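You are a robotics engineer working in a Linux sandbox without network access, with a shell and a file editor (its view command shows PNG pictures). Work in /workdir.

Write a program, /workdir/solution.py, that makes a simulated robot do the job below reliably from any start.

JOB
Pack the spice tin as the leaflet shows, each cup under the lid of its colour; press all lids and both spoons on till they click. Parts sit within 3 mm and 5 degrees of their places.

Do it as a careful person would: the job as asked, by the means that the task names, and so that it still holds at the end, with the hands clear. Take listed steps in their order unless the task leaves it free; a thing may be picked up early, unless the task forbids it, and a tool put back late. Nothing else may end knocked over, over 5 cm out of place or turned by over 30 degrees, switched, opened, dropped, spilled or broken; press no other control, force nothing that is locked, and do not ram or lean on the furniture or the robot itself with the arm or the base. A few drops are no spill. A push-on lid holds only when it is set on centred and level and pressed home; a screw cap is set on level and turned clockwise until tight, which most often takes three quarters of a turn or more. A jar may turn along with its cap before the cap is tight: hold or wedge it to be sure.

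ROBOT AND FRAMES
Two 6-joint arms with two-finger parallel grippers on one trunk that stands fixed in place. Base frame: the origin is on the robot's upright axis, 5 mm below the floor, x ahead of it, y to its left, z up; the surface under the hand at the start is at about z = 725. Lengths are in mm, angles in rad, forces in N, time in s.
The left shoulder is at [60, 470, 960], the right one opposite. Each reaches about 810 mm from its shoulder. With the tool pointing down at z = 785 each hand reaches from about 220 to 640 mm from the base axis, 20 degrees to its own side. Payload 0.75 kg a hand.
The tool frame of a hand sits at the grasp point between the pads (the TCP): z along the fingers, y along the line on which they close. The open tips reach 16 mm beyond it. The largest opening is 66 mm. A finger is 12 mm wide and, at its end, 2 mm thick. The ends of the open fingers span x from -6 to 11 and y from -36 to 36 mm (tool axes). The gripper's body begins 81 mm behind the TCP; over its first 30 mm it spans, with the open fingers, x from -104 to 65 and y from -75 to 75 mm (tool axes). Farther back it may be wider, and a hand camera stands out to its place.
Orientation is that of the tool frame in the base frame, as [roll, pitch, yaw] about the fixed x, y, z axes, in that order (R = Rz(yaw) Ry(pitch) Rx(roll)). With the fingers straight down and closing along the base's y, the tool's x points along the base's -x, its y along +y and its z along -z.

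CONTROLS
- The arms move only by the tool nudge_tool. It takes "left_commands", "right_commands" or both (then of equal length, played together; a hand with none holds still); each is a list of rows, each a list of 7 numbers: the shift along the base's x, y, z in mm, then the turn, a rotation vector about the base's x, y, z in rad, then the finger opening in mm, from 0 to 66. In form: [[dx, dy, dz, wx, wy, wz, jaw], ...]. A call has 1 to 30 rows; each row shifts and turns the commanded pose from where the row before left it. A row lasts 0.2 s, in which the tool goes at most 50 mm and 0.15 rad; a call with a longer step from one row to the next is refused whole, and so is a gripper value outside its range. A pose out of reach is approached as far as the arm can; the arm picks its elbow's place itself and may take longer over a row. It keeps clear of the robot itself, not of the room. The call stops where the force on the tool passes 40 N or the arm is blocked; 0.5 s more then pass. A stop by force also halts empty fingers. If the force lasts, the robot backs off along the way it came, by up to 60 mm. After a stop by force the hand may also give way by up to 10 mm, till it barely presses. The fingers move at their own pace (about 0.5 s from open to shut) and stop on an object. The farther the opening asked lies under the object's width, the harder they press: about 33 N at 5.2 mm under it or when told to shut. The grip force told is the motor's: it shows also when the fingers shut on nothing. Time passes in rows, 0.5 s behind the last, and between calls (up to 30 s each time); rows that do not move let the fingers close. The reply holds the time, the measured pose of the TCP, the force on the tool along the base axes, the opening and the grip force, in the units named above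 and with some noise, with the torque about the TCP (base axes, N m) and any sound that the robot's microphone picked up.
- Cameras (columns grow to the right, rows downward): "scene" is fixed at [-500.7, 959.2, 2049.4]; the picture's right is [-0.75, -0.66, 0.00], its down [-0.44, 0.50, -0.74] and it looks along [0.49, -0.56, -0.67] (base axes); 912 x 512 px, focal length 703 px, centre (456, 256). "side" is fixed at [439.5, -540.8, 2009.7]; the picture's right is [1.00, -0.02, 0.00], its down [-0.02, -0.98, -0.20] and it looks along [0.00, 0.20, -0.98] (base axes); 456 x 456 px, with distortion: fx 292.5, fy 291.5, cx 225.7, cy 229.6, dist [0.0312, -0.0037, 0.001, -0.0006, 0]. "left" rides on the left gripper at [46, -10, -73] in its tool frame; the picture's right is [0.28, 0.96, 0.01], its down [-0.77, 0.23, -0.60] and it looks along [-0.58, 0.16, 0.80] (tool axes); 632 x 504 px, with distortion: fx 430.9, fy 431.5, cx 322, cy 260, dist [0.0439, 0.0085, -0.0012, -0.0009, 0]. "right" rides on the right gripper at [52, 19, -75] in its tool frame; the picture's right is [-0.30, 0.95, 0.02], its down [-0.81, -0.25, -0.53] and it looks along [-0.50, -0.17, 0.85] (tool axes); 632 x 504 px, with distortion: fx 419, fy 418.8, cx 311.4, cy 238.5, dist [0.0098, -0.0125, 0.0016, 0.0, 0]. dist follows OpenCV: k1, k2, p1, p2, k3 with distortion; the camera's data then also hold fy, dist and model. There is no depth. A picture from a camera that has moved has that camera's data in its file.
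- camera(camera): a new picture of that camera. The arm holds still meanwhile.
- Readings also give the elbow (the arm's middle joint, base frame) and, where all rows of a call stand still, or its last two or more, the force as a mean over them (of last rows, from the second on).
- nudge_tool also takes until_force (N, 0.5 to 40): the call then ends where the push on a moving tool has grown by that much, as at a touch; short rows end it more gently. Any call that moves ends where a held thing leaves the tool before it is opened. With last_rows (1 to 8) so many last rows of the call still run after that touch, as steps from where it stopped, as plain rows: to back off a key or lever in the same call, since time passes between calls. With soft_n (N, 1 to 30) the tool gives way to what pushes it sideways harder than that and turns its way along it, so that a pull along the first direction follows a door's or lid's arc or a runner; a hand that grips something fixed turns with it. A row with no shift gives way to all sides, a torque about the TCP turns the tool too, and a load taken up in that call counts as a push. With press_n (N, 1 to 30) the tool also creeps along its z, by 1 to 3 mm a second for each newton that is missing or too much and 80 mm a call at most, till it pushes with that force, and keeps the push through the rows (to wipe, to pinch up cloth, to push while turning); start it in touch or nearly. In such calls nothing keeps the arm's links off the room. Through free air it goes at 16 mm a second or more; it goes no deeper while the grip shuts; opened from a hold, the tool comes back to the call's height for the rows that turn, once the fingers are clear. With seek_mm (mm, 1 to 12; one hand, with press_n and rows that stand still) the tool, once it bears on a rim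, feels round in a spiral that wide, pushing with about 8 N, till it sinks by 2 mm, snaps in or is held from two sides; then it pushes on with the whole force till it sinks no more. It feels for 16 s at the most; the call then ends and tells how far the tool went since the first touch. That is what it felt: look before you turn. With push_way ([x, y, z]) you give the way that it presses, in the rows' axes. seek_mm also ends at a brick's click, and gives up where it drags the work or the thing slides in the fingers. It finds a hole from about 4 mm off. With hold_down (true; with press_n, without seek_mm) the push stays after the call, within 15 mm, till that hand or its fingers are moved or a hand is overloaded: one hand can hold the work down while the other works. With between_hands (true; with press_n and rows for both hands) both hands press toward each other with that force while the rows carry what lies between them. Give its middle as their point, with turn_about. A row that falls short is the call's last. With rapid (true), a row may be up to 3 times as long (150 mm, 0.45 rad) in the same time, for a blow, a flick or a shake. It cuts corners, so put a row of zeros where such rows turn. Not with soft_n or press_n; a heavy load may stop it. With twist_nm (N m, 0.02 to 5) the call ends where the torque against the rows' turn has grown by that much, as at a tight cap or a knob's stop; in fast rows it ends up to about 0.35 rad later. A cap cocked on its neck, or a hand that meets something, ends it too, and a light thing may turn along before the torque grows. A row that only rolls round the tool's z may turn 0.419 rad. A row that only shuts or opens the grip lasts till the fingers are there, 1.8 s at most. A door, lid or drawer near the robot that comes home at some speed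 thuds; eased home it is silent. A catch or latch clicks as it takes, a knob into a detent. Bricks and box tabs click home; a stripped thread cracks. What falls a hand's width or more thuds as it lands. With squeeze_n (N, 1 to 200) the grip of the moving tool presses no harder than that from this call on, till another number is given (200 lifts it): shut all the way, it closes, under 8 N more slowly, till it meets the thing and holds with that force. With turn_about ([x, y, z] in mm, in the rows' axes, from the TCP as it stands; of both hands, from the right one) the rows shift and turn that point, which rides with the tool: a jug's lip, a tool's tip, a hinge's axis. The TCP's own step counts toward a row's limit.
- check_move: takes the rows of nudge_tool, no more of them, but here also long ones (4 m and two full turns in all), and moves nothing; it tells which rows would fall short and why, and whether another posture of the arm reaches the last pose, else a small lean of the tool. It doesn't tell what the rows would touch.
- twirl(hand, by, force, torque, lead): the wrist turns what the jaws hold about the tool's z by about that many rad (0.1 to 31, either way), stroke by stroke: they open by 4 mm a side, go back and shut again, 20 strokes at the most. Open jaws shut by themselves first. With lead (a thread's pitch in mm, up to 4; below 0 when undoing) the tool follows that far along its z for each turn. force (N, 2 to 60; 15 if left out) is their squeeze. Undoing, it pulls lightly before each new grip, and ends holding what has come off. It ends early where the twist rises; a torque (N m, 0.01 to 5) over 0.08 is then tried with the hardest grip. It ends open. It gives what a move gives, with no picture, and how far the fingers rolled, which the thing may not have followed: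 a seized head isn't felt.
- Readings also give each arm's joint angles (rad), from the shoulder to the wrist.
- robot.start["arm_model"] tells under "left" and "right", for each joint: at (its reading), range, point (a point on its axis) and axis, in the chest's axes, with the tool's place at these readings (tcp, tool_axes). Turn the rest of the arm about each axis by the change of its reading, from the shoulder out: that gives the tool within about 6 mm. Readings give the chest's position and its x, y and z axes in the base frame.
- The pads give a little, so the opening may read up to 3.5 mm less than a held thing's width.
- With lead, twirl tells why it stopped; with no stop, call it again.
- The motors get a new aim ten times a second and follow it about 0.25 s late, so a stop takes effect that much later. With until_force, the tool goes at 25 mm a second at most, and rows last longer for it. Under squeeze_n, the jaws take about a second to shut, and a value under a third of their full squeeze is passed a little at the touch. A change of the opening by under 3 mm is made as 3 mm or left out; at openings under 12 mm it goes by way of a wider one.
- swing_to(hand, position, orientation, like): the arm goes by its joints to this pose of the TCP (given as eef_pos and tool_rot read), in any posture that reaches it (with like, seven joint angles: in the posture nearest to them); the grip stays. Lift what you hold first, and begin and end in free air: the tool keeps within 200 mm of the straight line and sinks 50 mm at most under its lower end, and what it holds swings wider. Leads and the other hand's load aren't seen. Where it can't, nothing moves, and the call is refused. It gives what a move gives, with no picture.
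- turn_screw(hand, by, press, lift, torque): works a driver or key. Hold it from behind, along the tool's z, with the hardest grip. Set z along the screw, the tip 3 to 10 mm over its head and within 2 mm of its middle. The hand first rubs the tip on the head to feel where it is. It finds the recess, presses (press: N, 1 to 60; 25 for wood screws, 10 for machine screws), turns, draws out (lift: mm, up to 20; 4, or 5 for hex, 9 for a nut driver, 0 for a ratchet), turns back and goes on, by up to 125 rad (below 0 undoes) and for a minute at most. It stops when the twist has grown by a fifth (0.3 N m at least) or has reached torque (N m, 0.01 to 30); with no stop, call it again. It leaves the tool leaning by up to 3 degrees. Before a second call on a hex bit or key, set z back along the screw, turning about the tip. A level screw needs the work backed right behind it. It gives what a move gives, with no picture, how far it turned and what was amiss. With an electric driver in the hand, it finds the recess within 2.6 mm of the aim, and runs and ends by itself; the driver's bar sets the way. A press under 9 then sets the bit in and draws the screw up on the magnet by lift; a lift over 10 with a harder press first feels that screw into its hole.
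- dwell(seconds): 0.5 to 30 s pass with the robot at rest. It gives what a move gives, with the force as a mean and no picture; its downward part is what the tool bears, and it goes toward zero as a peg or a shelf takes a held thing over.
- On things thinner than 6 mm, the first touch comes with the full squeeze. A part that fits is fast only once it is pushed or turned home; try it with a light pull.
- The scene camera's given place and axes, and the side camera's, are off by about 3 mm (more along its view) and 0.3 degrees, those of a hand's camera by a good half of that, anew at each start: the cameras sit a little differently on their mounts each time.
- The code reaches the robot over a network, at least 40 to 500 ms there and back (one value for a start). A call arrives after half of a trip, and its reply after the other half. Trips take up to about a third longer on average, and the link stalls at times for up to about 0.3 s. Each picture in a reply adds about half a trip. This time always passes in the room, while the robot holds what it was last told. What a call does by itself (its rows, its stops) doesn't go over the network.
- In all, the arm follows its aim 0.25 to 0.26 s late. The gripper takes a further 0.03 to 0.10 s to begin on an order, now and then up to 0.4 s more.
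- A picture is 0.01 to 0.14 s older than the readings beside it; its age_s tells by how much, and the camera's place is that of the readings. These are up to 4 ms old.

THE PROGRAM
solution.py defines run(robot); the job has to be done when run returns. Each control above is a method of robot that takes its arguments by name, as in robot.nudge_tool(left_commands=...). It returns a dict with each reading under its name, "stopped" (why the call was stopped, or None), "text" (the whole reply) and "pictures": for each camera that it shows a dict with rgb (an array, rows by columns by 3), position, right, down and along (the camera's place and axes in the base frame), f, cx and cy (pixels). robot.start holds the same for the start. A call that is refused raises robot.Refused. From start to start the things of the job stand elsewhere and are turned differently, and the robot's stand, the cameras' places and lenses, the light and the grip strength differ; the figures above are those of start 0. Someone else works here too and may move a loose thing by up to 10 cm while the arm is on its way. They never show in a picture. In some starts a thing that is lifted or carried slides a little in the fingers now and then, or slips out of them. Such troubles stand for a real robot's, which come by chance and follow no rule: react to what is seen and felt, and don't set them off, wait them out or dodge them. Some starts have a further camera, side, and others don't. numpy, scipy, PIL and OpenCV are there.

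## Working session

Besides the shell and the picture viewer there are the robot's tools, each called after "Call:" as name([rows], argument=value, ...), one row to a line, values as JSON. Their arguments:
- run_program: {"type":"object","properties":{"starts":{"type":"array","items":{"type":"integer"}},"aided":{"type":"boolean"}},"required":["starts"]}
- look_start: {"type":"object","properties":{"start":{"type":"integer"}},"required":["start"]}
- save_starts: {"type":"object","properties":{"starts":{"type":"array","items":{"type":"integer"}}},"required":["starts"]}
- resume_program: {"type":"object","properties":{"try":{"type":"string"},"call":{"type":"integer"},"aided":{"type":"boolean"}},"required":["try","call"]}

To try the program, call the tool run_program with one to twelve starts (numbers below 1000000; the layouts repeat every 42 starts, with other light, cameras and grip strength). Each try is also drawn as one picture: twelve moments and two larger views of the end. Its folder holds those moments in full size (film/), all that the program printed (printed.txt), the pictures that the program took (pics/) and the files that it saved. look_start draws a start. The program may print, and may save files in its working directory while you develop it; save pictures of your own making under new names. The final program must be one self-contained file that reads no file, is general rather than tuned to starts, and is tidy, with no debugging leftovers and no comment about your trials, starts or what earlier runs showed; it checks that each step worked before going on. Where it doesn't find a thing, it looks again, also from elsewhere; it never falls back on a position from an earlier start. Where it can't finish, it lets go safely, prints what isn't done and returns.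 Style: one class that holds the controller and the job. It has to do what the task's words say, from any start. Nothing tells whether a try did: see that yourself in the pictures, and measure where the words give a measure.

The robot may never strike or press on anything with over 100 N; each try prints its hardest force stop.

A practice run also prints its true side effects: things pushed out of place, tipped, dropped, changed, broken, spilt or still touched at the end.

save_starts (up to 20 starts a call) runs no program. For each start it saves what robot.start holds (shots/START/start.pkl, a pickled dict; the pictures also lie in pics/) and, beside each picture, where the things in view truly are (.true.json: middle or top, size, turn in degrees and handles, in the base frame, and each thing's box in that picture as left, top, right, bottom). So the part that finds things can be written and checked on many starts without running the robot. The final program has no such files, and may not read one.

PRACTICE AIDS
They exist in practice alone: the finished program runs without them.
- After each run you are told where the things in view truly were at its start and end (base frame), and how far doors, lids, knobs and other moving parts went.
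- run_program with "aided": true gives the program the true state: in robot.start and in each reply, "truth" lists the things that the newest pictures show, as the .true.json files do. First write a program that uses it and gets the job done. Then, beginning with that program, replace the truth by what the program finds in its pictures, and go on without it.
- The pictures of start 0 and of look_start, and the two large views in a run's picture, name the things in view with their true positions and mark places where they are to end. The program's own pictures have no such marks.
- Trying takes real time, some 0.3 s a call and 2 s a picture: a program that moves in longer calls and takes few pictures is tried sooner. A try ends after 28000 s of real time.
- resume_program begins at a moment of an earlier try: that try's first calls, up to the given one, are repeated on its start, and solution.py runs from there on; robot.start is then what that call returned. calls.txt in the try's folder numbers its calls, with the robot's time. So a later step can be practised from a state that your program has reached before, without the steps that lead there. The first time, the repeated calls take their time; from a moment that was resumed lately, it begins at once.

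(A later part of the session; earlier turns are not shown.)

Call:
run_program(starts=[43,44,46,48,49,50,51,54,55,59,62,64], aided=true)

```text
start 43: the program ran to its end; ended at 1342 s after 854 calls; force stops 0; side effects: none; picture: runs/051_start43/film.png
truly, at the start (base frame, mm): round spice tin middle [470.0, -58.0, 754.0], turned -87.0 degrees; salt cup middle [451.0, -285.0, 747.0], turned 92.0 degrees; turmeric cup middle [530.0, -243.0, 747.0], turned -131.0 degrees; mustard cup middle [464.0, -206.0, 747.0], turned -97.0 degrees; chilli cup middle [529.0, -325.0, 747.0], turned 127.0 degrees; cardamom cup middle [466.0, -371.0, 747.0], turned 169.0 degrees; masala cup middle [387.0, -245.0, 747.0], turned 156.0 degrees; cumin cup middle [400.0, -342.0, 747.0], turned -5.0 degrees; white cup lid middle [282.0, 370.0, 738.0], turned 47.0 degrees; yellow cup lid middle [427.0, 406.0, 738.0], turned -77.0 degrees; black cup lid middle [362.0, 395.0, 738.0], turned 52.0 degrees; red cup lid middle [385.0, 457.0, 738.0], turned 32.0 degrees; green cup lid middle [344.0, 303.0, 738.0], turned -49.0 degrees; orange cup lid middle [431.0, 335.0, 738.0], turned -148.0 degrees; brown cup lid middle [319.0, 452.0, 738.0], turned 51.0 degrees; glass tin lid middle [417.0, 171.0, 747.0], turned 90.0 degrees
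truly, at the end (base frame, mm): round spice tin middle [383.0, -43.0, 754.0], turned -88.0 degrees; salt cup middle [383.0, -43.0, 747.0], turned 127.0 degrees; turmeric cup middle [396.0, 14.0, 747.0], turned -86.0 degrees; mustard cup middle [341.0, -1.0, 747.0], turned -157.0 degrees; chilli cup middle [327.0, -58.0, 747.0], turned 143.0 degrees; cardamom cup middle [369.0, -100.0, 747.0], turned -117.0 degrees; masala cup middle [425.0, -84.0, 747.0], turned -84.0 degrees; cumin cup middle [439.0, -26.0, 747.0], turned 10.0 degrees; white cup lid middle [383.0, -43.0, 770.0], turned 98.0 degrees; yellow cup lid middle [396.0, 14.0, 770.0], turned -123.0 degrees; black cup lid middle [341.0, -1.0, 770.0], turned 11.0 degrees; red cup lid middle [327.0, -58.0, 770.0], turned 32.0 degrees; green cup lid middle [369.0, -100.0, 770.0], turned -5.0 degrees; orange cup lid middle [425.0, -84.0, 770.0], turned -134.0 degrees; brown cup lid middle [439.0, -26.0, 770.0], turned -83.0 degrees; glass tin lid middle [383.0, -43.0, 793.0], turned 76.0 degrees
66 survey size 1.053 [470.3 -58.4 726.5] [581, 668]
T 405 l1/6 black lid caught on an edge
T 523 l4/48 orange lid caught on an edge
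T 527 l4/48 orange lid sits askew in the fingers
T 531 l4/48 orange lid sits askew in the fingers
T 537 l4/48 thing is in the way of the orange lid
  seek 551 556 orange lid [-1.  -2.2 -1. ] tilt 0.00
T 576 l4/48 orange lid caught on an edge
gr2.4 re1.6 bl1.7 640-702 tidy 1.6 1.4
T 816 r5/42 second spoon lies off its place
T 816 r5/42 second spoon did not click
END 854 1341.7

start 44: the program ran to its end; ended at 1526 s after 917 calls; force stops 0; side effects: none; picture: runs/051_start44/film.png
truly, at the start (base frame, mm): round spice tin middle [434.0, -210.0, 745.0], turned -108.0 degrees; salt cup middle [367.0, -468.0, 739.0], turned 100.0 degrees; turmeric cup middle [453.0, -485.0, 739.0], turned -125.0 degrees; mustard cup middle [438.0, -407.0, 739.0], turned 148.0 degrees; chilli cup middle [308.0, -426.0, 739.0], turned 28.0 degrees; cardamom cup middle [310.0, -510.0, 739.0], turned -168.0 degrees; masala cup middle [386.0, -364.0, 739.0], turned -148.0 degrees; cumin cup middle [378.0, -548.0, 739.0], turned -67.0 degrees; white cup lid middle [484.0, 213.0, 731.0], turned -33.0 degrees; yellow cup lid middle [550.0, 126.0, 731.0], turned -92.0 degrees; black cup lid middle [534.0, 249.0, 731.0], turned -128.0 degrees; red cup lid middle [588.0, 220.0, 731.0], turned -10.0 degrees; green cup lid middle [490.0, 119.0, 731.0], turned -57.0 degrees; orange cup lid middle [542.0, 184.0, 731.0], turned -174.0 degrees; brown cup lid middle [607.0, 139.0, 731.0], turned 64.0 degrees; glass tin lid middle [480.0, -11.0, 739.0], turned 122.0 degrees
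truly, at the end (base frame, mm): round spice tin middle [436.0, -209.0, 745.0], turned -108.0 degrees; salt cup middle [437.0, -208.0, 739.0], turned 129.0 degrees; turmeric cup middle [473.0, -172.0, 739.0], turned -81.0 degrees; mustard cup middle [422.0, -158.0, 739.0], turned -122.0 degrees; chilli cup middle [387.0, -194.0, 739.0], turned -1.0 degrees; cardamom cup middle [401.0, -244.0, 739.0], turned -109.0 degrees; masala cup middle [450.0, -258.0, 739.0], turned -57.0 degrees; cumin cup middle [486.0, -222.0, 739.0], turned -68.0 degrees; white cup lid middle [437.0, -208.0, 760.0], turned -93.0 degrees; yellow cup lid middle [473.0, -172.0, 760.0], turned -133.0 degrees; black cup lid middle [422.0, -158.0, 760.0], turned 168.0 degrees; red cup lid middle [387.0, -194.0, 760.0], turned -58.0 degrees; green cup lid middle [401.0, -244.0, 760.0], turned -103.0 degrees; orange cup lid middle [450.0, -258.0, 760.0], turned 126.0 degrees; brown cup lid middle [486.0, -222.0, 760.0], turned 4.0 degrees; glass tin lid middle [436.0, -209.0, 780.0], turned 45.0 degrees
66 survey size 0.934 [ 431.1 -207.9  716.8] [454, 772]
T 388 r1/0 fingers missed the yellow lid
  seek 391 395 yellow lid [  4.9 -37.8  -0.5] tilt 0.00
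T 395 r1/0 yellow lid was moved
T 532 r1/0 red lid caught on an edge
738-742 tidy 2.7 0.9
T 799 r4/36 first spoon lies off its place
T 799 r4/36 first spoon did not click
T 823 r5/0 first spoon caught on an edge
END 917 1526.2

start 46: the program ran to its end; ended at 1322 s after 791 calls; force stops 2, the hardest at 40 N; side effects: none; picture: runs/051_start46/film.png
truly, at the start (base frame, mm): round spice tin middle [395.0, 37.0, 749.0], turned -66.0 degrees; salt cup middle [371.0, -130.0, 742.0], turned 107.0 degrees; turmeric cup middle [362.0, -306.0, 742.0], turned -163.0 degrees; mustard cup middle [317.0, -248.0, 742.0], turned 42.0 degrees; chilli cup middle [390.0, -236.0, 742.0], turned -118.0 degrees; cardamom cup middle [312.0, -163.0, 742.0], turned 67.0 degrees; masala cup middle [470.0, -180.0, 742.0], turned -107.0 degrees; cumin cup middle [477.0, -254.0, 742.0], turned 127.0 degrees; white cup lid middle [381.0, 467.0, 734.0], turned -122.0 degrees; yellow cup lid middle [350.0, 519.0, 734.0], turned -3.0 degrees; black cup lid middle [461.0, 458.0, 734.0], turned 45.0 degrees; red cup lid middle [314.0, 462.0, 734.0], turned 71.0 degrees; green cup lid middle [411.0, 520.0, 734.0], turned 136.0 degrees; orange cup lid middle [353.0, 388.0, 734.0], turned -78.0 degrees; brown cup lid middle [412.0, 415.0, 734.0], turned -91.0 degrees; glass tin lid middle [401.0, 267.0, 742.0], turned 147.0 degrees
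truly, at the end (base frame, mm): round spice tin middle [311.0, 14.0, 749.0], turned -73.0 degrees; salt cup middle [311.0, 14.0, 742.0], turned 121.0 degrees; turmeric cup middle [264.0, -13.0, 742.0], turned -161.0 degrees; mustard cup middle [312.0, -39.0, 742.0], turned 86.0 degrees; chilli cup middle [358.0, -14.0, 742.0], turned -179.0 degrees; cardamom cup middle [357.0, 41.0, 742.0], turned 65.0 degrees; masala cup middle [310.0, 67.0, 742.0], turned -33.0 degrees; cumin cup middle [264.0, 42.0, 742.0], turned -113.0 degrees; white cup lid middle [311.0, 14.0, 764.0], turned 176.0 degrees; yellow cup lid middle [264.0, -13.0, 764.0], turned -61.0 degrees; black cup lid middle [312.0, -39.0, 764.0], turned -14.0 degrees; red cup lid middle [358.0, -14.0, 764.0], turned -65.0 degrees; green cup lid middle [357.0, 41.0, 764.0], turned 61.0 degrees; orange cup lid middle [310.0, 67.0, 764.0], turned -123.0 degrees; brown cup lid middle [264.0, 42.0, 764.0], turned -122.0 degrees; glass tin lid middle [311.0, 14.0, 784.0], turned 30.0 degrees
66 survey size 0.968 [393.1  38.4 721. ] [607, 545]
  seek 77 82 tin [-11.4  23.3   0.8] tilt 0.00
  ! 405 {'stopped': 'stopped in row 2 (left hand): the force on the tool passed its limit at 40 N (the 
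T 405 l1/12 left arm was stopped: stopped in row 2 (left h
T 405 l1/12 black lid did not click
T 415 l1/12 black lid caught on an edge
  ! 437 {'stopped': 'stopped in row 2 (left hand): the force on the tool passed its limit at 40 N (the 
T 437 l1/12 left arm was stopped: stopped in row 2 (left h
T 437 l1/12 black lid did not click
  seek 450 454 black lid [-0.1  4.4 -0.5] tilt 0.00
T 551 l1/0 green lid caught on an edge
wh2.0 637-658 tidy 1.5 1.2
END 791 1322.1

start 48: the program ran to its end; ended at 1488 s after 911 calls; force stops 1, the hardest at 41 N; side effects: none; picture: runs/051_start48/film.png
truly, at the start (base frame, mm): round spice tin middle [496.0, -83.0, 757.0], turned 4.0 degrees; salt cup middle [396.0, -292.0, 750.0], turned -84.0 degrees; turmeric cup middle [493.0, -434.0, 750.0], turned 155.0 degrees; mustard cup middle [473.0, -262.0, 750.0], turned -46.0 degrees; chilli cup middle [402.0, -383.0, 750.0], turned 157.0 degrees; cardamom cup middle [476.0, -331.0, 750.0], turned 85.0 degrees; masala cup middle [554.0, -386.0, 750.0], turned 69.0 degrees; cumin cup middle [542.0, -311.0, 750.0], turned -60.0 degrees; white cup lid middle [404.0, 427.0, 741.0], turned -62.0 degrees; yellow cup lid middle [480.0, 264.0, 741.0], turned 163.0 degrees; black cup lid middle [447.0, 339.0, 741.0], turned 129.0 degrees; red cup lid middle [317.0, 343.0, 741.0], turned 7.0 degrees; green cup lid middle [328.0, 408.0, 741.0], turned -145.0 degrees; orange cup lid middle [383.0, 351.0, 741.0], turned 160.0 degrees; brown cup lid middle [400.0, 260.0, 741.0], turned -9.0 degrees; glass tin lid middle [426.0, 125.0, 750.0], turned -91.0 degrees
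truly, at the end (base frame, mm): round spice tin middle [377.0, -86.0, 757.0], turned 3.0 degrees; salt cup middle [376.0, -85.0, 750.0], turned -68.0 degrees; turmeric cup middle [321.0, -73.0, 750.0], turned 141.0 degrees; mustard cup middle [337.0, -127.0, 750.0], turned -16.0 degrees; chilli cup middle [418.0, -43.0, 750.0], turned -174.0 degrees; cardamom cup middle [433.0, -99.0, 750.0], turned 57.0 degrees; masala cup middle [395.0, -142.0, 750.0], turned 175.0 degrees; cumin cup middle [360.0, -29.0, 750.0], turned 29.0 degrees; white cup lid middle [376.0, -85.0, 774.0], turned 180.0 degrees; yellow cup lid middle [321.0, -73.0, 774.0], turned 133.0 degrees; black cup lid middle [337.0, -127.0, 774.0], turned 143.0 degrees; red cup lid middle [395.0, -142.0, 774.0], turned -56.0 degrees; green cup lid middle [433.0, -99.0, 774.0], turned 98.0 degrees; orange cup lid middle [418.0, -43.0, 774.0], turned 69.0 degrees; brown cup lid middle [360.0, -29.0, 774.0], turned -43.0 degrees; glass tin lid middle [377.0, -86.0, 796.0], turned 166.0 degrees
66 survey size 1.060 [493.8 -80.6 724.3] [582, 701]
T 378 l1/24 yellow lid caught on an edge
T 564 l1/18 brown lid caught on an edge
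T 575 l1/18 brown lid caught on an edge
  ! 596 {'stopped': 'stopped in row 2 (left hand): the force on the tool passed its limit at 41 N (the 
T 596 l1/18 left arm was stopped: stopped in row 2 (left h
T 596 l1/18 brown lid did not click
  seek 610 615 brown lid [-2.8 -4.   0.2] tilt 0.00
br3.4 T 684 l1/18 fingers did not get down to the orange lid
or5.3 wh3.4 br2.5 gr2.4 bl2.6 650-778 tidy 101.8 1.8
T 792 l2/48 tin is not where it was
END 911 1487.5

start 49: the program ran to its end; ended at 1418 s after 820 calls; force stops 0; side effects: none; picture: runs/051_start49/film.png
truly, at the start (base frame, mm): round spice tin middle [506.0, -163.0, 747.0], turned -95.0 degrees; salt cup middle [496.0, -437.0, 740.0], turned 109.0 degrees; turmeric cup middle [506.0, -358.0, 740.0], turned 85.0 degrees; mustard cup middle [343.0, -410.0, 740.0], turned -161.0 degrees; chilli cup middle [407.0, -384.0, 740.0], turned -128.0 degrees; cardamom cup middle [359.0, -330.0, 740.0], turned -12.0 degrees; masala cup middle [435.0, -311.0, 740.0], turned 98.0 degrees; cumin cup middle [425.0, -466.0, 740.0], turned -123.0 degrees; white cup lid middle [451.0, 273.0, 731.0], turned 130.0 degrees; yellow cup lid middle [456.0, 198.0, 731.0], turned -138.0 degrees; black cup lid middle [499.0, 335.0, 731.0], turned 142.0 degrees; red cup lid middle [556.0, 195.0, 731.0], turned 65.0 degrees; green cup lid middle [595.0, 256.0, 731.0], turned -105.0 degrees; orange cup lid middle [579.0, 337.0, 731.0], turned -141.0 degrees; brown cup lid middle [524.0, 257.0, 731.0], turned 144.0 degrees; glass tin lid middle [505.0, 51.0, 740.0], turned -131.0 degrees
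truly, at the end (base frame, mm): round spice tin middle [506.0, -163.0, 747.0], turned -95.0 degrees; salt cup middle [507.0, -162.0, 740.0], turned 139.0 degrees; turmeric cup middle [465.0, -123.0, 740.0], turned 25.0 degrees; mustard cup middle [451.0, -179.0, 740.0], turned -171.0 degrees; chilli cup middle [493.0, -219.0, 740.0], turned -52.0 degrees; cardamom cup middle [548.0, -204.0, 740.0], turned -42.0 degrees; masala cup middle [562.0, -147.0, 740.0], turned 97.0 degrees; cumin cup middle [521.0, -106.0, 740.0], turned -79.0 degrees; white cup lid middle [507.0, -162.0, 764.0], turned 42.0 degrees; yellow cup lid middle [465.0, -123.0, 764.0], turned 179.0 degrees; black cup lid middle [451.0, -179.0, 764.0], turned 72.0 degrees; red cup lid middle [493.0, -219.0, 764.0], turned 7.0 degrees; green cup lid middle [548.0, -204.0, 764.0], turned 179.0 degrees; orange cup lid middle [562.0, -147.0, 764.0], turned 141.0 degrees; brown cup lid middle [521.0, -106.0, 764.0], turned 94.0 degrees; glass tin lid middle [506.0, -163.0, 786.0], turned 136.0 degrees
66 survey size 1.057 [ 503.5 -164.   716.3] [538, 773]
  ! 135 {'stopped': 'stopped in row 3 (right hand): the held thing left the tool; the commanded pose is
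T 135 r0/12 right arm was stopped: stopped in row 3 (right
  seek 141 145 black cup [-24.2 -62.5   4.1] tilt 0.00
T 445 r1/0 black lid caught on an edge
688-692 tidy 1.6 1.3
END 820 1417.7

start 50: the program ran to its end; ended at 1289 s after 782 calls; force stops 0; side effects: none; picture: runs/051_start50/film.png
truly, at the start (base frame, mm): round spice tin middle [505.0, -58.0, 746.0], turned -86.0 degrees; salt cup middle [491.0, -238.0, 740.0], turned -83.0 degrees; turmeric cup middle [557.0, -385.0, 740.0], turned 15.0 degrees; mustard cup middle [476.0, -325.0, 740.0], turned -84.0 degrees; chilli cup middle [615.0, -330.0, 740.0], turned 42.0 degrees; cardamom cup middle [619.0, -265.0, 740.0], turned -153.0 degrees; masala cup middle [562.0, -212.0, 740.0], turned 174.0 degrees; cumin cup middle [552.0, -281.0, 740.0], turned -5.0 degrees; white cup lid middle [491.0, 318.0, 731.0], turned -45.0 degrees; yellow cup lid middle [514.0, 384.0, 731.0], turned -84.0 degrees; black cup lid middle [568.0, 322.0, 731.0], turned -91.0 degrees; red cup lid middle [451.0, 371.0, 731.0], turned 10.0 degrees; green cup lid middle [593.0, 381.0, 731.0], turned 87.0 degrees; orange cup lid middle [533.0, 453.0, 731.0], turned -102.0 degrees; brown cup lid middle [452.0, 439.0, 731.0], turned -141.0 degrees; glass tin lid middle [559.0, 182.0, 739.0], turned 25.0 degrees
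truly, at the end (base frame, mm): round spice tin middle [458.0, -29.0, 746.0], turned -86.0 degrees; salt cup middle [458.0, -29.0, 739.0], turned -68.0 degrees; turmeric cup middle [422.0, -67.0, 739.0], turned 48.0 degrees; mustard cup middle [474.0, -78.0, 739.0], turned 7.0 degrees; chilli cup middle [510.0, -40.0, 739.0], turned 28.0 degrees; cardamom cup middle [493.0, 10.0, 739.0], turned -117.0 degrees; masala cup middle [441.0, 22.0, 739.0], turned -126.0 degrees; cumin cup middle [405.0, -19.0, 739.0], turned -34.0 degrees; white cup lid middle [458.0, -29.0, 761.0], turned -119.0 degrees; yellow cup lid middle [422.0, -67.0, 761.0], turned -81.0 degrees; black cup lid middle [474.0, -78.0, 761.0], turned -135.0 degrees; red cup lid middle [510.0, -40.0, 761.0], turned -2.0 degrees; green cup lid middle [493.0, 10.0, 761.0], turned 59.0 degrees; orange cup lid middle [441.0, 22.0, 761.0], turned -148.0 degrees; brown cup lid middle [405.0, -19.0, 761.0], turned -160.0 degrees; glass tin lid middle [458.0, -29.0, 781.0], turned 48.0 degrees
66 survey size 0.947 [508.6 -68.2 717.1] [602, 700]
T 479 r6/54 red lid caught on an edge
T 528 l3/42 green lid caught on an edge
ye1.7 629-654 tidy 1.6 1.2
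END 782 1289.4

start 51: the program ran to its end; ended at 1350 s after 791 calls; force stops 0; side effects: none; picture: runs/051_start51/film.png
truly, at the start (base frame, mm): round spice tin middle [514.0, -19.0, 755.0], turned -76.0 degrees; salt cup middle [541.0, -260.0, 748.0], turned -131.0 degrees; turmeric cup middle [497.0, -309.0, 748.0], turned -149.0 degrees; mustard cup middle [616.0, -260.0, 748.0], turned 47.0 degrees; chilli cup middle [470.0, -238.0, 748.0], turned 136.0 degrees; cardamom cup middle [585.0, -328.0, 748.0], turned -97.0 degrees; masala cup middle [596.0, -192.0, 748.0], turned 152.0 degrees; cumin cup middle [526.0, -176.0, 748.0], turned -78.0 degrees; white cup lid middle [541.0, 458.0, 740.0], turned 101.0 degrees; yellow cup lid middle [447.0, 350.0, 740.0], turned 31.0 degrees; black cup lid middle [471.0, 434.0, 740.0], turned 150.0 degrees; red cup lid middle [487.0, 492.0, 740.0], turned -45.0 degrees; green cup lid middle [424.0, 490.0, 740.0], turned -80.0 degrees; orange cup lid middle [413.0, 408.0, 740.0], turned -26.0 degrees; brown cup lid middle [524.0, 384.0, 740.0], turned 147.0 degrees; glass tin lid middle [539.0, 232.0, 748.0], turned 92.0 degrees
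truly, at the end (base frame, mm): round spice tin middle [458.0, -17.0, 755.0], turned -76.0 degrees; salt cup middle [458.0, -16.0, 748.0], turned -115.0 degrees; turmeric cup middle [496.0, 23.0, 748.0], turned -110.0 degrees; mustard cup middle [444.0, 34.0, 748.0], turned 124.0 degrees; chilli cup middle [405.0, -3.0, 748.0], turned 92.0 degrees; cardamom cup middle [421.0, -56.0, 748.0], turned -92.0 degrees; masala cup middle [473.0, -68.0, 748.0], turned -131.0 degrees; cumin cup middle [512.0, -29.0, 748.0], turned -107.0 degrees; white cup lid middle [458.0, -16.0, 770.0], turned 66.0 degrees; yellow cup lid middle [496.0, 23.0, 770.0], turned 47.0 degrees; black cup lid middle [444.0, 34.0, 770.0], turned 104.0 degrees; red cup lid middle [405.0, -3.0, 770.0], turned -104.0 degrees; green cup lid middle [421.0, -56.0, 770.0], turned 161.0 degrees; orange cup lid middle [473.0, -68.0, 770.0], turned 3.0 degrees; brown cup lid middle [512.0, -29.0, 770.0], turned 160.0 degrees; glass tin lid middle [458.0, -17.0, 790.0], turned 46.0 degrees
66 survey size 0.972 [514.7 -19.6 728.3] [640, 668]
T 120 r3/48 fingers missed the yellow cup
  seek 123 127 yellow cup [52.5 30.   0.1] tilt 0.00
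T 127 r3/48 yellow cup was moved
T 136 r3/48 fingers did not get down to the yellow cup
  ! 248 {'stopped': 'stopped in row 9 (right hand): the held thing left the tool; the commanded pose is
T 248 r0/12 right arm was stopped: stopped in row 9 (right
  seek 254 258 green cup [-4.7  2.5  3.7] tilt 0.00
T 528 l3/42 green lid caught on an edge
or1.7 wh1.7 611-651 tidy 2.0 1.3
END 791 1349.9

start 54: the program ran to its end; ended at 1506 s after 907 calls; force stops 0; side effects: none; picture: runs/051_start54/film.png
truly, at the start (base frame, mm): round spice tin middle [523.0, -34.0, 753.0], turned -90.0 degrees; salt cup middle [398.0, -236.0, 745.0], turned -36.0 degrees; turmeric cup middle [475.0, -344.0, 745.0], turned 84.0 degrees; mustard cup middle [493.0, -270.0, 745.0], turned -137.0 degrees; chilli cup middle [550.0, -322.0, 745.0], turned 16.0 degrees; cardamom cup middle [397.0, -328.0, 745.0], turned 65.0 degrees; masala cup middle [562.0, -248.0, 745.0], turned 51.0 degrees; cumin cup middle [474.0, -204.0, 745.0], turned -9.0 degrees; white cup lid middle [584.0, 472.0, 737.0], turned -44.0 degrees; yellow cup lid middle [570.0, 345.0, 737.0], turned 10.0 degrees; black cup lid middle [619.0, 410.0, 737.0], turned -124.0 degrees; red cup lid middle [508.0, 491.0, 737.0], turned -155.0 degrees; green cup lid middle [543.0, 421.0, 737.0], turned -60.0 degrees; orange cup lid middle [498.0, 361.0, 737.0], turned 164.0 degrees; brown cup lid middle [471.0, 425.0, 737.0], turned -48.0 degrees; glass tin lid middle [524.0, 191.0, 745.0], turned -33.0 degrees
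truly, at the end (base frame, mm): round spice tin middle [433.0, -19.0, 753.0], turned -90.0 degrees; salt cup middle [433.0, -19.0, 746.0], turned -20.0 degrees; turmeric cup middle [392.0, -59.0, 746.0], turned 114.0 degrees; mustard cup middle [448.0, -75.0, 746.0], turned -77.0 degrees; chilli cup middle [489.0, -33.0, 746.0], turned -14.0 degrees; cardamom cup middle [475.0, 22.0, 746.0], turned 171.0 degrees; masala cup middle [418.0, 38.0, 746.0], turned 111.0 degrees; cumin cup middle [377.0, -5.0, 746.0], turned -54.0 degrees; white cup lid middle [433.0, -19.0, 769.0], turned -104.0 degrees; yellow cup lid middle [392.0, -59.0, 769.0], turned -39.0 degrees; black cup lid middle [448.0, -75.0, 769.0], turned 140.0 degrees; red cup lid middle [489.0, -33.0, 769.0], turned -153.0 degrees; green cup lid middle [475.0, 22.0, 769.0], turned -105.0 degrees; orange cup lid middle [418.0, 38.0, 769.0], turned 133.0 degrees; brown cup lid middle [377.0, -5.0, 769.0], turned -107.0 degrees; glass tin lid middle [433.0, -19.0, 792.0], turned -135.0 degrees
66 survey size 1.054 [524.4 -38.1 721.3] [634, 688]
T 107 r0/18 fingers missed the white cup
  seek 110 114 white cup [ 17.3 -23.3  -0.7] tilt 0.00
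T 114 r0/18 white cup was moved
T 237 r2/42 red cup could not be lined up
T 454 l5/54 black lid caught on an edge
T 458 l5/54 black lid cannot be set down as it is held
T 462 l5/54 black lid cannot be set down as it is held
  seek 476 481 black lid [ 1.   0.4 -0.8] tilt 0.00
T 501 l5/54 black lid caught on an edge
ye2.1 or1.9 657-709 tidy 2.8 1.5
T 790 l3/30 second spoon caught on an edge
T 806 l3/30 second spoon lies off its place
T 806 l3/30 second spoon did not click
T 873 l3/24 first spoon caught on an edge
END 907 1505.6

start 55: the program ran to its end; ended at 1352 s after 882 calls; force stops 0; side effects: none; picture: runs/051_start55/film.png
truly, at the start (base frame, mm): round spice tin middle [366.0, -167.0, 747.0], turned 95.0 degrees; salt cup middle [551.0, -346.0, 739.0], turned 109.0 degrees; turmeric cup middle [457.0, -495.0, 739.0], turned -54.0 degrees; mustard cup middle [409.0, -448.0, 739.0], turned -174.0 degrees; chilli cup middle [454.0, -323.0, 739.0], turned -67.0 degrees; cardamom cup middle [544.0, -453.0, 739.0], turned -32.0 degrees; masala cup middle [481.0, -397.0, 739.0], turned 122.0 degrees; cumin cup middle [393.0, -350.0, 739.0], turned -55.0 degrees; white cup lid middle [303.0, 292.0, 731.0], turned -179.0 degrees; yellow cup lid middle [346.0, 225.0, 731.0], turned 36.0 degrees; black cup lid middle [403.0, 366.0, 731.0], turned 91.0 degrees; red cup lid middle [459.0, 325.0, 731.0], turned 106.0 degrees; green cup lid middle [420.0, 259.0, 731.0], turned 63.0 degrees; orange cup lid middle [324.0, 357.0, 731.0], turned 98.0 degrees; brown cup lid middle [381.0, 307.0, 731.0], turned -30.0 degrees; glass tin lid middle [432.0, 93.0, 739.0], turned -72.0 degrees
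truly, at the end (base frame, mm): round spice tin middle [367.0, -166.0, 747.0], turned 95.0 degrees; salt cup middle [369.0, -167.0, 740.0], turned 144.0 degrees; turmeric cup middle [328.0, -127.0, 740.0], turned 65.0 degrees; mustard cup middle [315.0, -181.0, 740.0], turned -158.0 degrees; chilli cup middle [353.0, -219.0, 740.0], turned -7.0 degrees; cardamom cup middle [407.0, -205.0, 740.0], turned -78.0 degrees; masala cup middle [422.0, -150.0, 740.0], turned 121.0 degrees; cumin cup middle [382.0, -112.0, 740.0], turned 6.0 degrees; white cup lid middle [369.0, -167.0, 762.0], turned 167.0 degrees; yellow cup lid middle [328.0, -127.0, 762.0], turned 78.0 degrees; black cup lid middle [315.0, -181.0, 762.0], turned 17.0 degrees; red cup lid middle [353.0, -219.0, 762.0], turned 30.0 degrees; green cup lid middle [407.0, -205.0, 762.0], turned 0.0 degrees; orange cup lid middle [422.0, -150.0, 762.0], turned 30.0 degrees; brown cup lid middle [382.0, -112.0, 762.0], turned -90.0 degrees; glass tin lid middle [367.0, -166.0, 783.0], turned -45.0 degrees
66 survey size 1.007 [ 366.6 -165.5  717.5] [432, 705]
T 106 r0/0 fingers missed the yellow cup
  seek 109 113 yellow cup [14.6 23.6 -0.1] tilt 0.00
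T 113 r0/0 yellow cup was moved
T 369 l3/48 yellow lid caught on an edge
T 424 r1/6 fingers did not get down to the black lid
T 432 r1/6 fingers did not get down to the black lid
T 515 r1/6 red lid caught on an edge
T 587 r1/6 green lid caught on an edge
T 656 r1/6 orange lid could not be lined up
ye2.8 731-750 tidy 1.2 1.3
END 882 1352.2

start 59: the program ran to its end; ended at 1247 s after 749 calls; force stops 0; side effects: none; picture: runs/051_start59/film.png
truly, at the start (base frame, mm): round spice tin middle [422.0, -23.0, 757.0], turned 0.0 degrees; salt cup middle [365.0, -267.0, 750.0], turned -12.0 degrees; turmeric cup middle [435.0, -312.0, 750.0], turned 148.0 degrees; mustard cup middle [372.0, -189.0, 750.0], turned 167.0 degrees; chilli cup middle [438.0, -232.0, 750.0], turned -8.0 degrees; cardamom cup middle [308.0, -218.0, 750.0], turned 30.0 degrees; masala cup middle [290.0, -314.0, 750.0], turned 118.0 degrees; cumin cup middle [368.0, -353.0, 750.0], turned 64.0 degrees; white cup lid middle [564.0, 440.0, 742.0], turned -98.0 degrees; yellow cup lid middle [522.0, 313.0, 742.0], turned 9.0 degrees; black cup lid middle [507.0, 391.0, 742.0], turned 157.0 degrees; red cup lid middle [431.0, 400.0, 742.0], turned -147.0 degrees; green cup lid middle [582.0, 367.0, 742.0], turned 88.0 degrees; orange cup lid middle [460.0, 335.0, 742.0], turned -44.0 degrees; brown cup lid middle [471.0, 454.0, 742.0], turned -37.0 degrees; glass tin lid middle [475.0, 175.0, 750.0], turned 73.0 degrees
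truly, at the end (base frame, mm): round spice tin middle [370.0, -27.0, 757.0], turned 0.0 degrees; salt cup middle [371.0, -27.0, 750.0], turned 18.0 degrees; turmeric cup middle [323.0, -53.0, 750.0], turned 148.0 degrees; mustard cup middle [369.0, -82.0, 750.0], turned -149.0 degrees; chilli cup middle [417.0, -56.0, 750.0], turned -68.0 degrees; cardamom cup middle [418.0, 0.0, 750.0], turned -14.0 degrees; masala cup middle [372.0, 26.0, 750.0], turned 119.0 degrees; cumin cup middle [325.0, 1.0, 750.0], turned -160.0 degrees; white cup lid middle [371.0, -27.0, 772.0], turned -159.0 degrees; yellow cup lid middle [323.0, -53.0, 772.0], turned -37.0 degrees; black cup lid middle [369.0, -82.0, 772.0], turned 140.0 degrees; red cup lid middle [417.0, -56.0, 772.0], turned -133.0 degrees; green cup lid middle [418.0, 0.0, 772.0], turned 44.0 degrees; orange cup lid middle [372.0, 26.0, 772.0], turned -88.0 degrees; brown cup lid middle [325.0, 1.0, 772.0], turned -77.0 degrees; glass tin lid middle [370.0, -27.0, 793.0], turned 29.0 degrees
66 survey size 0.978 [417.9 -19.3 727.9] [575, 606]
  ! 162 {'stopped': 'stopped in row 8 (right hand): the held thing left the tool; the commanded pose is
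T 162 r0/12 right arm was stopped: stopped in row 8 (right
  seek 168 172 black cup [ 0.4 -0.9  3.9] tilt 0.00
T 378 l1/18 yellow lid caught on an edge
T 547 l1/0 fingers missed the brown lid
  seek 550 554 brown lid [-19.9 -66.1   0.5] tilt 0.00
T 554 l1/0 brown lid was moved
gr1.9 587-607 tidy 1.3 0.9
END 749 1246.5

start 62: the program ran to its end; ended at 1337 s after 730 calls; force stops 0; side effects: none; picture: runs/051_start62/film.png
truly, at the start (base frame, mm): round spice tin middle [424.0, -104.0, 740.0], turned -109.0 degrees; salt cup middle [461.0, -392.0, 734.0], turned -92.0 degrees; turmeric cup middle [396.0, -264.0, 734.0], turned 92.0 degrees; mustard cup middle [389.0, -379.0, 734.0], turned 112.0 degrees; chilli cup middle [374.0, -471.0, 734.0], turned -8.0 degrees; cardamom cup middle [334.0, -307.0, 734.0], turned 153.0 degrees; masala cup middle [479.0, -311.0, 734.0], turned 50.0 degrees; cumin cup middle [326.0, -422.0, 734.0], turned 80.0 degrees; white cup lid middle [499.0, 360.0, 725.0], turned 176.0 degrees; yellow cup lid middle [384.0, 286.0, 725.0], turned -123.0 degrees; black cup lid middle [432.0, 349.0, 725.0], turned -31.0 degrees; red cup lid middle [528.0, 218.0, 725.0], turned -72.0 degrees; green cup lid middle [522.0, 300.0, 725.0], turned -141.0 degrees; orange cup lid middle [449.0, 236.0, 725.0], turned -17.0 degrees; brown cup lid middle [463.0, 298.0, 725.0], turned 111.0 degrees; glass tin lid middle [489.0, 100.0, 733.0], turned 162.0 degrees
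truly, at the end (base frame, mm): round spice tin middle [359.0, -90.0, 740.0], turned -110.0 degrees; salt cup middle [360.0, -90.0, 733.0], turned -62.0 degrees; turmeric cup middle [313.0, -116.0, 733.0], turned 92.0 degrees; mustard cup middle [358.0, -142.0, 733.0], turned -172.0 degrees; chilli cup middle [404.0, -118.0, 733.0], turned -39.0 degrees; cardamom cup middle [406.0, -66.0, 733.0], turned 153.0 degrees; masala cup middle [362.0, -39.0, 733.0], turned 125.0 degrees; cumin cup middle [315.0, -64.0, 733.0], turned 36.0 degrees; white cup lid middle [360.0, -90.0, 754.0], turned 86.0 degrees; yellow cup lid middle [313.0, -116.0, 754.0], turned 132.0 degrees; black cup lid middle [358.0, -142.0, 754.0], turned -121.0 degrees; red cup lid middle [404.0, -118.0, 754.0], turned -148.0 degrees; green cup lid middle [406.0, -66.0, 754.0], turned 142.0 degrees; orange cup lid middle [362.0, -39.0, 754.0], turned -46.0 degrees; brown cup lid middle [315.0, -64.0, 754.0], turned 78.0 degrees; glass tin lid middle [359.0, -90.0, 774.0], turned -151.0 degrees
66 survey size 0.949 [ 423.9 -104.   711.3] [515, 679]
gr1.8 580-600 tidy 2.0 1.5
END 730 1336.5

start 64: the program ran to its end; ended at 1322 s after 850 calls; force stops 0; side effects: none; picture: runs/051_start64/film.png
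truly, at the start (base frame, mm): round spice tin middle [501.0, -170.0, 745.0], turned -101.0 degrees; salt cup middle [449.0, -337.0, 738.0], turned -42.0 degrees; turmeric cup middle [495.0, -459.0, 738.0], turned -5.0 degrees; mustard cup middle [447.0, -409.0, 738.0], turned 55.0 degrees; chilli cup middle [362.0, -445.0, 738.0], turned -178.0 degrees; cardamom cup middle [366.0, -370.0, 738.0], turned -133.0 degrees; masala cup middle [514.0, -386.0, 738.0], turned 76.0 degrees; cumin cup middle [429.0, -478.0, 738.0], turned -137.0 degrees; white cup lid middle [527.0, 279.0, 729.0], turned 72.0 degrees; yellow cup lid middle [553.0, 218.0, 729.0], turned 88.0 degrees; black cup lid middle [467.0, 194.0, 729.0], turned -45.0 degrees; red cup lid middle [454.0, 293.0, 729.0], turned 21.0 degrees; green cup lid middle [492.0, 348.0, 729.0], turned 152.0 degrees; orange cup lid middle [581.0, 336.0, 729.0], turned -131.0 degrees; brown cup lid middle [592.0, 271.0, 729.0], turned -160.0 degrees; glass tin lid middle [516.0, 48.0, 738.0], turned 114.0 degrees
truly, at the end (base frame, mm): round spice tin middle [501.0, -170.0, 745.0], turned -101.0 degrees; salt cup middle [502.0, -169.0, 738.0], turned -27.0 degrees; turmeric cup middle [472.0, -119.0, 738.0], turned 115.0 degrees; mustard cup middle [444.0, -170.0, 738.0], turned 56.0 degrees; chilli cup middle [472.0, -220.0, 738.0], turned -103.0 degrees; cardamom cup middle [531.0, -220.0, 738.0], turned -12.0 degrees; masala cup middle [561.0, -170.0, 738.0], turned 60.0 degrees; cumin cup middle [531.0, -119.0, 738.0], turned -77.0 degrees; white cup lid middle [502.0, -169.0, 762.0], turned 43.0 degrees; yellow cup lid middle [472.0, -119.0, 762.0], turned 61.0 degrees; black cup lid middle [444.0, -170.0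, 762.0], turned -119.0 degrees; red cup lid middle [472.0, -220.0, 762.0], turned 20.0 degrees; green cup lid middle [531.0, -220.0, 762.0], turned 136.0 degrees; orange cup lid middle [561.0, -170.0, 762.0], turned 169.0 degrees; brown cup lid middle [531.0, -119.0, 762.0], turned 147.0 degrees; glass tin lid middle [501.0, -170.0, 784.0], turned 116.0 degrees
66 survey size 1.057 [ 496.7 -179.3  713.6] [524, 782]
re1.8 695-714 tidy 1.8 0.9
T 769 r3/30 first spoon caught on an edge
END 850 1321.6
```

```bash
cd /workdir && ls && wc -l src/* dev/src/* 2>/dev/null; cat dev/build.py; cat dev/off.py
```

```text
dev
pics
runs
shots
solution.py
src
start0
v
   44 src/a_head.py
  235 src/b_geom.py
  104 src/c_calib.py
  198 src/d_vision.py
   72 src/e_parts.py
  134 src/g_control.py
  188 src/h_see.py
  164 src/i_plan.py
  251 src/j_skills.py
  110 src/k_job.py
 1500 total
import sys,glob
s=''.join(open(f).read() for f in sorted(glob.glob('/workdir/src/*.py')))
for f in sys.argv[1:]: s+='\n\n'+open('/workdir/dev/'+f).read()
open('/workdir/solution.py','w').write(s);compile(s,'solution.py','exec')
import sys,pickle,glob,time,copy;sys.path.insert(0,'/workdir/dev')
import numpy as np
np.set_printoptions(precision=2,suppress=True,linewidth=200)
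from plot import *
_s=''.join(open(f).read() for f in sorted(glob.glob('/workdir/src/*.py')));open('/tmp/all.py','w').write(_s);exec(compile(_s,'/tmp/all.py','exec'))
def load6(st):
    L=pickle.load(open(f'/workdir/runs/006_start{st}/log.pkl','rb'));S=L[0][2]
    arms={h:arm_of(S,h) for h in HANDS};V=[]
    errs,pts=pickle.load(open(f'/workdir/v/cal{st}.pkl','rb'))
    for h,e in zip(HANDS,errs):
        a=arms[h];a.errors=e.copy();a.errors[6:9]+=a.eye-turn(e[9:])@a.eye
    T={}
    for i,e in enumerate(L[1:]):
        n,k,r=e[:3]
        if n=='camera':
            h=k['camera']
            if h not in arms or (st==0 and i<52): continue
            v=view_of(r['pictures'][h],arms[h]);hide_fingers(v,3);T.update({t['name']:t for t in r.get('truth',[])});v.call=i+1;V.append(v)
        elif 'left_eef_pos' in r:
            for h,a in arms.items(): a.q=joints_of(a,r);a.width=r[h+'_gripper_width']
    return T,arms,V
def draw(v,things,k=1,outline=None):
    im=cv2.resize((v.rgb*(0.6+0.4*v.clear[...,None])).clip(0,255).astype(np.uint8),None,fx=k,fy=k,interpolation=cv2.INTER_CUBIC)
    for t in things:
        o=t.kind.outline if outline is None else outline
        P=t.at+t.size*o[:,:3]@t.axes.T
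        f=(np.cross(o[:,3:6]@t.axes.T,t.axes[:,2])*(v.C-P)).sum(1)>0
        for u in project(v,P-np.outer(f*o[:,6]*t.size,t.axes[:,2])): cv2.circle(im,tuple((((u+.5)*k-.5)*8).round().astype(int)),7,(0,255,255),-1,cv2.LINE_AA,3)
    return im
def crop(v,t,n=380,outline=None):
    u=project(v,t.at+UP*t.kind.height/2);r=1.3*t.kind.radius*v.K[0,0]/((t.at-v.C)@v.R[:,2]);k=n/2/r
    w=copy.copy(v);M=np.array([[k,0,n/2-k*u[0]],[0,k,n/2-k*u[1]],[0,0,1]]);w.K=M@v.K
    w.rgb=cv2.warpAffine(v.rgb,M[:2],(n,n),flags=cv2.INTER_CUBIC);w.clear=cv2.warpAffine(v.clear,M[:2],(n,n))
    return draw(w,[t],outline=outline)
def load(run,tags=None):
    import json
    S,log,pics=pickle.load(open(f'/workdir/runs/{run}/log.pkl','rb'));arms=[arm_of(S,h) for h in HANDS];V=[]
    for h,tag,q,w,p in pics:
        if tags and tag not in tags: continue
        a=arms[HANDS.index(h)];a.q=q;a.width=w;v=view_of(p,a);hide_fingers(v,6);v.tag=tag;V.append(v)
    return {t['name']:t for t in S['truth']},arms,V,log,S
def load14(st):
    T,arms,V,log,S=load(f'014_start{st}');E,SL,pts=pickle.load(open(f'/workdir/v/c14_{st}.pkl','rb'))
    for a,e in zip(arms,E): a.errors=e
    for v,s in zip(V,SL): v.slop=s;pose_view(v)
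    return T,arms,V,pts,S
def near(V,c,n=10,r=20): return sorted([v for v in V if sample(v,project(v,(c+r*way(np.arange(12)))[None]))[1].mean()>.8],key=lambda v:norm(v.C-c))[:n]
def foot(t): return np.r_[t['centre'][:2],t['foot_top_z'][0]]
def state(run,n):
    class Un(pickle.Unpickler):
        def persistent_load(_,k): return globals()[k]
    P=Packer.__new__(Packer);P.__dict__.update(Un(open('/workdir/runs/%s/state_%d.pkl'%(run,n),'rb')).load());return P
def view(run,n):
    v=Record(**pickle.load(open('/workdir/runs/%s/view_%03d.pkl'%(run,n),'rb')));v.rgb=v.rgb.astype(np.float32);return v
def truth(st): 
    import json
    T={}
    for f in glob.glob(f'/workdir/shots/{st}/pics/*.true.json'):
        j=json.load(open(f));T.update({t['name']:t for t in (j if isinstance(j,list) else j['things'])})
    return T
def polar(v,c,r0,r1,step=.1,n=360):
    rr=np.arange(r0,r1,step);P=c+rr[:,None,None]*way(np.arange(n)*2*np.pi/n)[None];col,s=sample(v,project(v,P));return rr,col,s
def surveyed(st):
    d=sorted(glob.glob(f'/workdir/runs/*_start{st}/views.pkl'))[-1].split('/')[-2]
    n=min(int(f.split('_')[-1][:-4]) for f in glob.glob(f'/workdir/runs/{d}/state_*.pkl'));return state(d,n)
def views_of(P,run):
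    V,T,sp=pickle.load(open(f'/workdir/runs/{run}/views.pkl','rb'));W=[]
    for d in V:
        v=Record(**d);v.rgb=cv2.imdecode(v.rgb,-1).astype(np.float32);v.clear=cv2.imdecode(v.clear,-1);v.arm=P.arms[HANDS.index(v.hand)];W.append(v)
    return W,T
def chart(P,title='',k=.42):
    im=np.full((int(700*k),int(1300*k),3),255,np.uint8);u=lambda p:(int((650-p[1])*k),int((830-p[0])*k))
    for p in P.clutter.data: cv2.circle(im,u(p),1,(255,150,150) if p[2]<P.table+60 else (200,0,0),-1)
    for a in P.arms:
        for r in (560,650,700): cv2.circle(im,u(a.shoulder),int(r*k),(180,220,180),1)
    cv2.line(im,u((182,-650)),u((182,650)),(0,0,0))
    for t in P.trays: cv2.polylines(im,[np.array([u(t.at+t.axes[:,:2]@(t.kind.half*t.size*c)) for c in ([1,1],[1,-1],[-1,-1],[-1,1])])],True,(120,120,120))
    for t in P.parts+[P.tin]:
        for x,y,r,_ in P.size*np.array(t.kind.solids): cv2.circle(im,u(t.at+t.axes@[x,y,0]),int(r*k),(0,0,200),1)
    cv2.putText(im,title,(3,15),0,.5,(0,0,0));return im
def sheet(ims,cols):
    ims=ims+[np.full_like(ims[0],255)]*(-len(ims)%cols);cv2.imwrite('/workdir/v/a.png',np.vstack([np.hstack(ims[i:i+cols]) for i in range(0,len(ims),cols)])[...,::-1])
```

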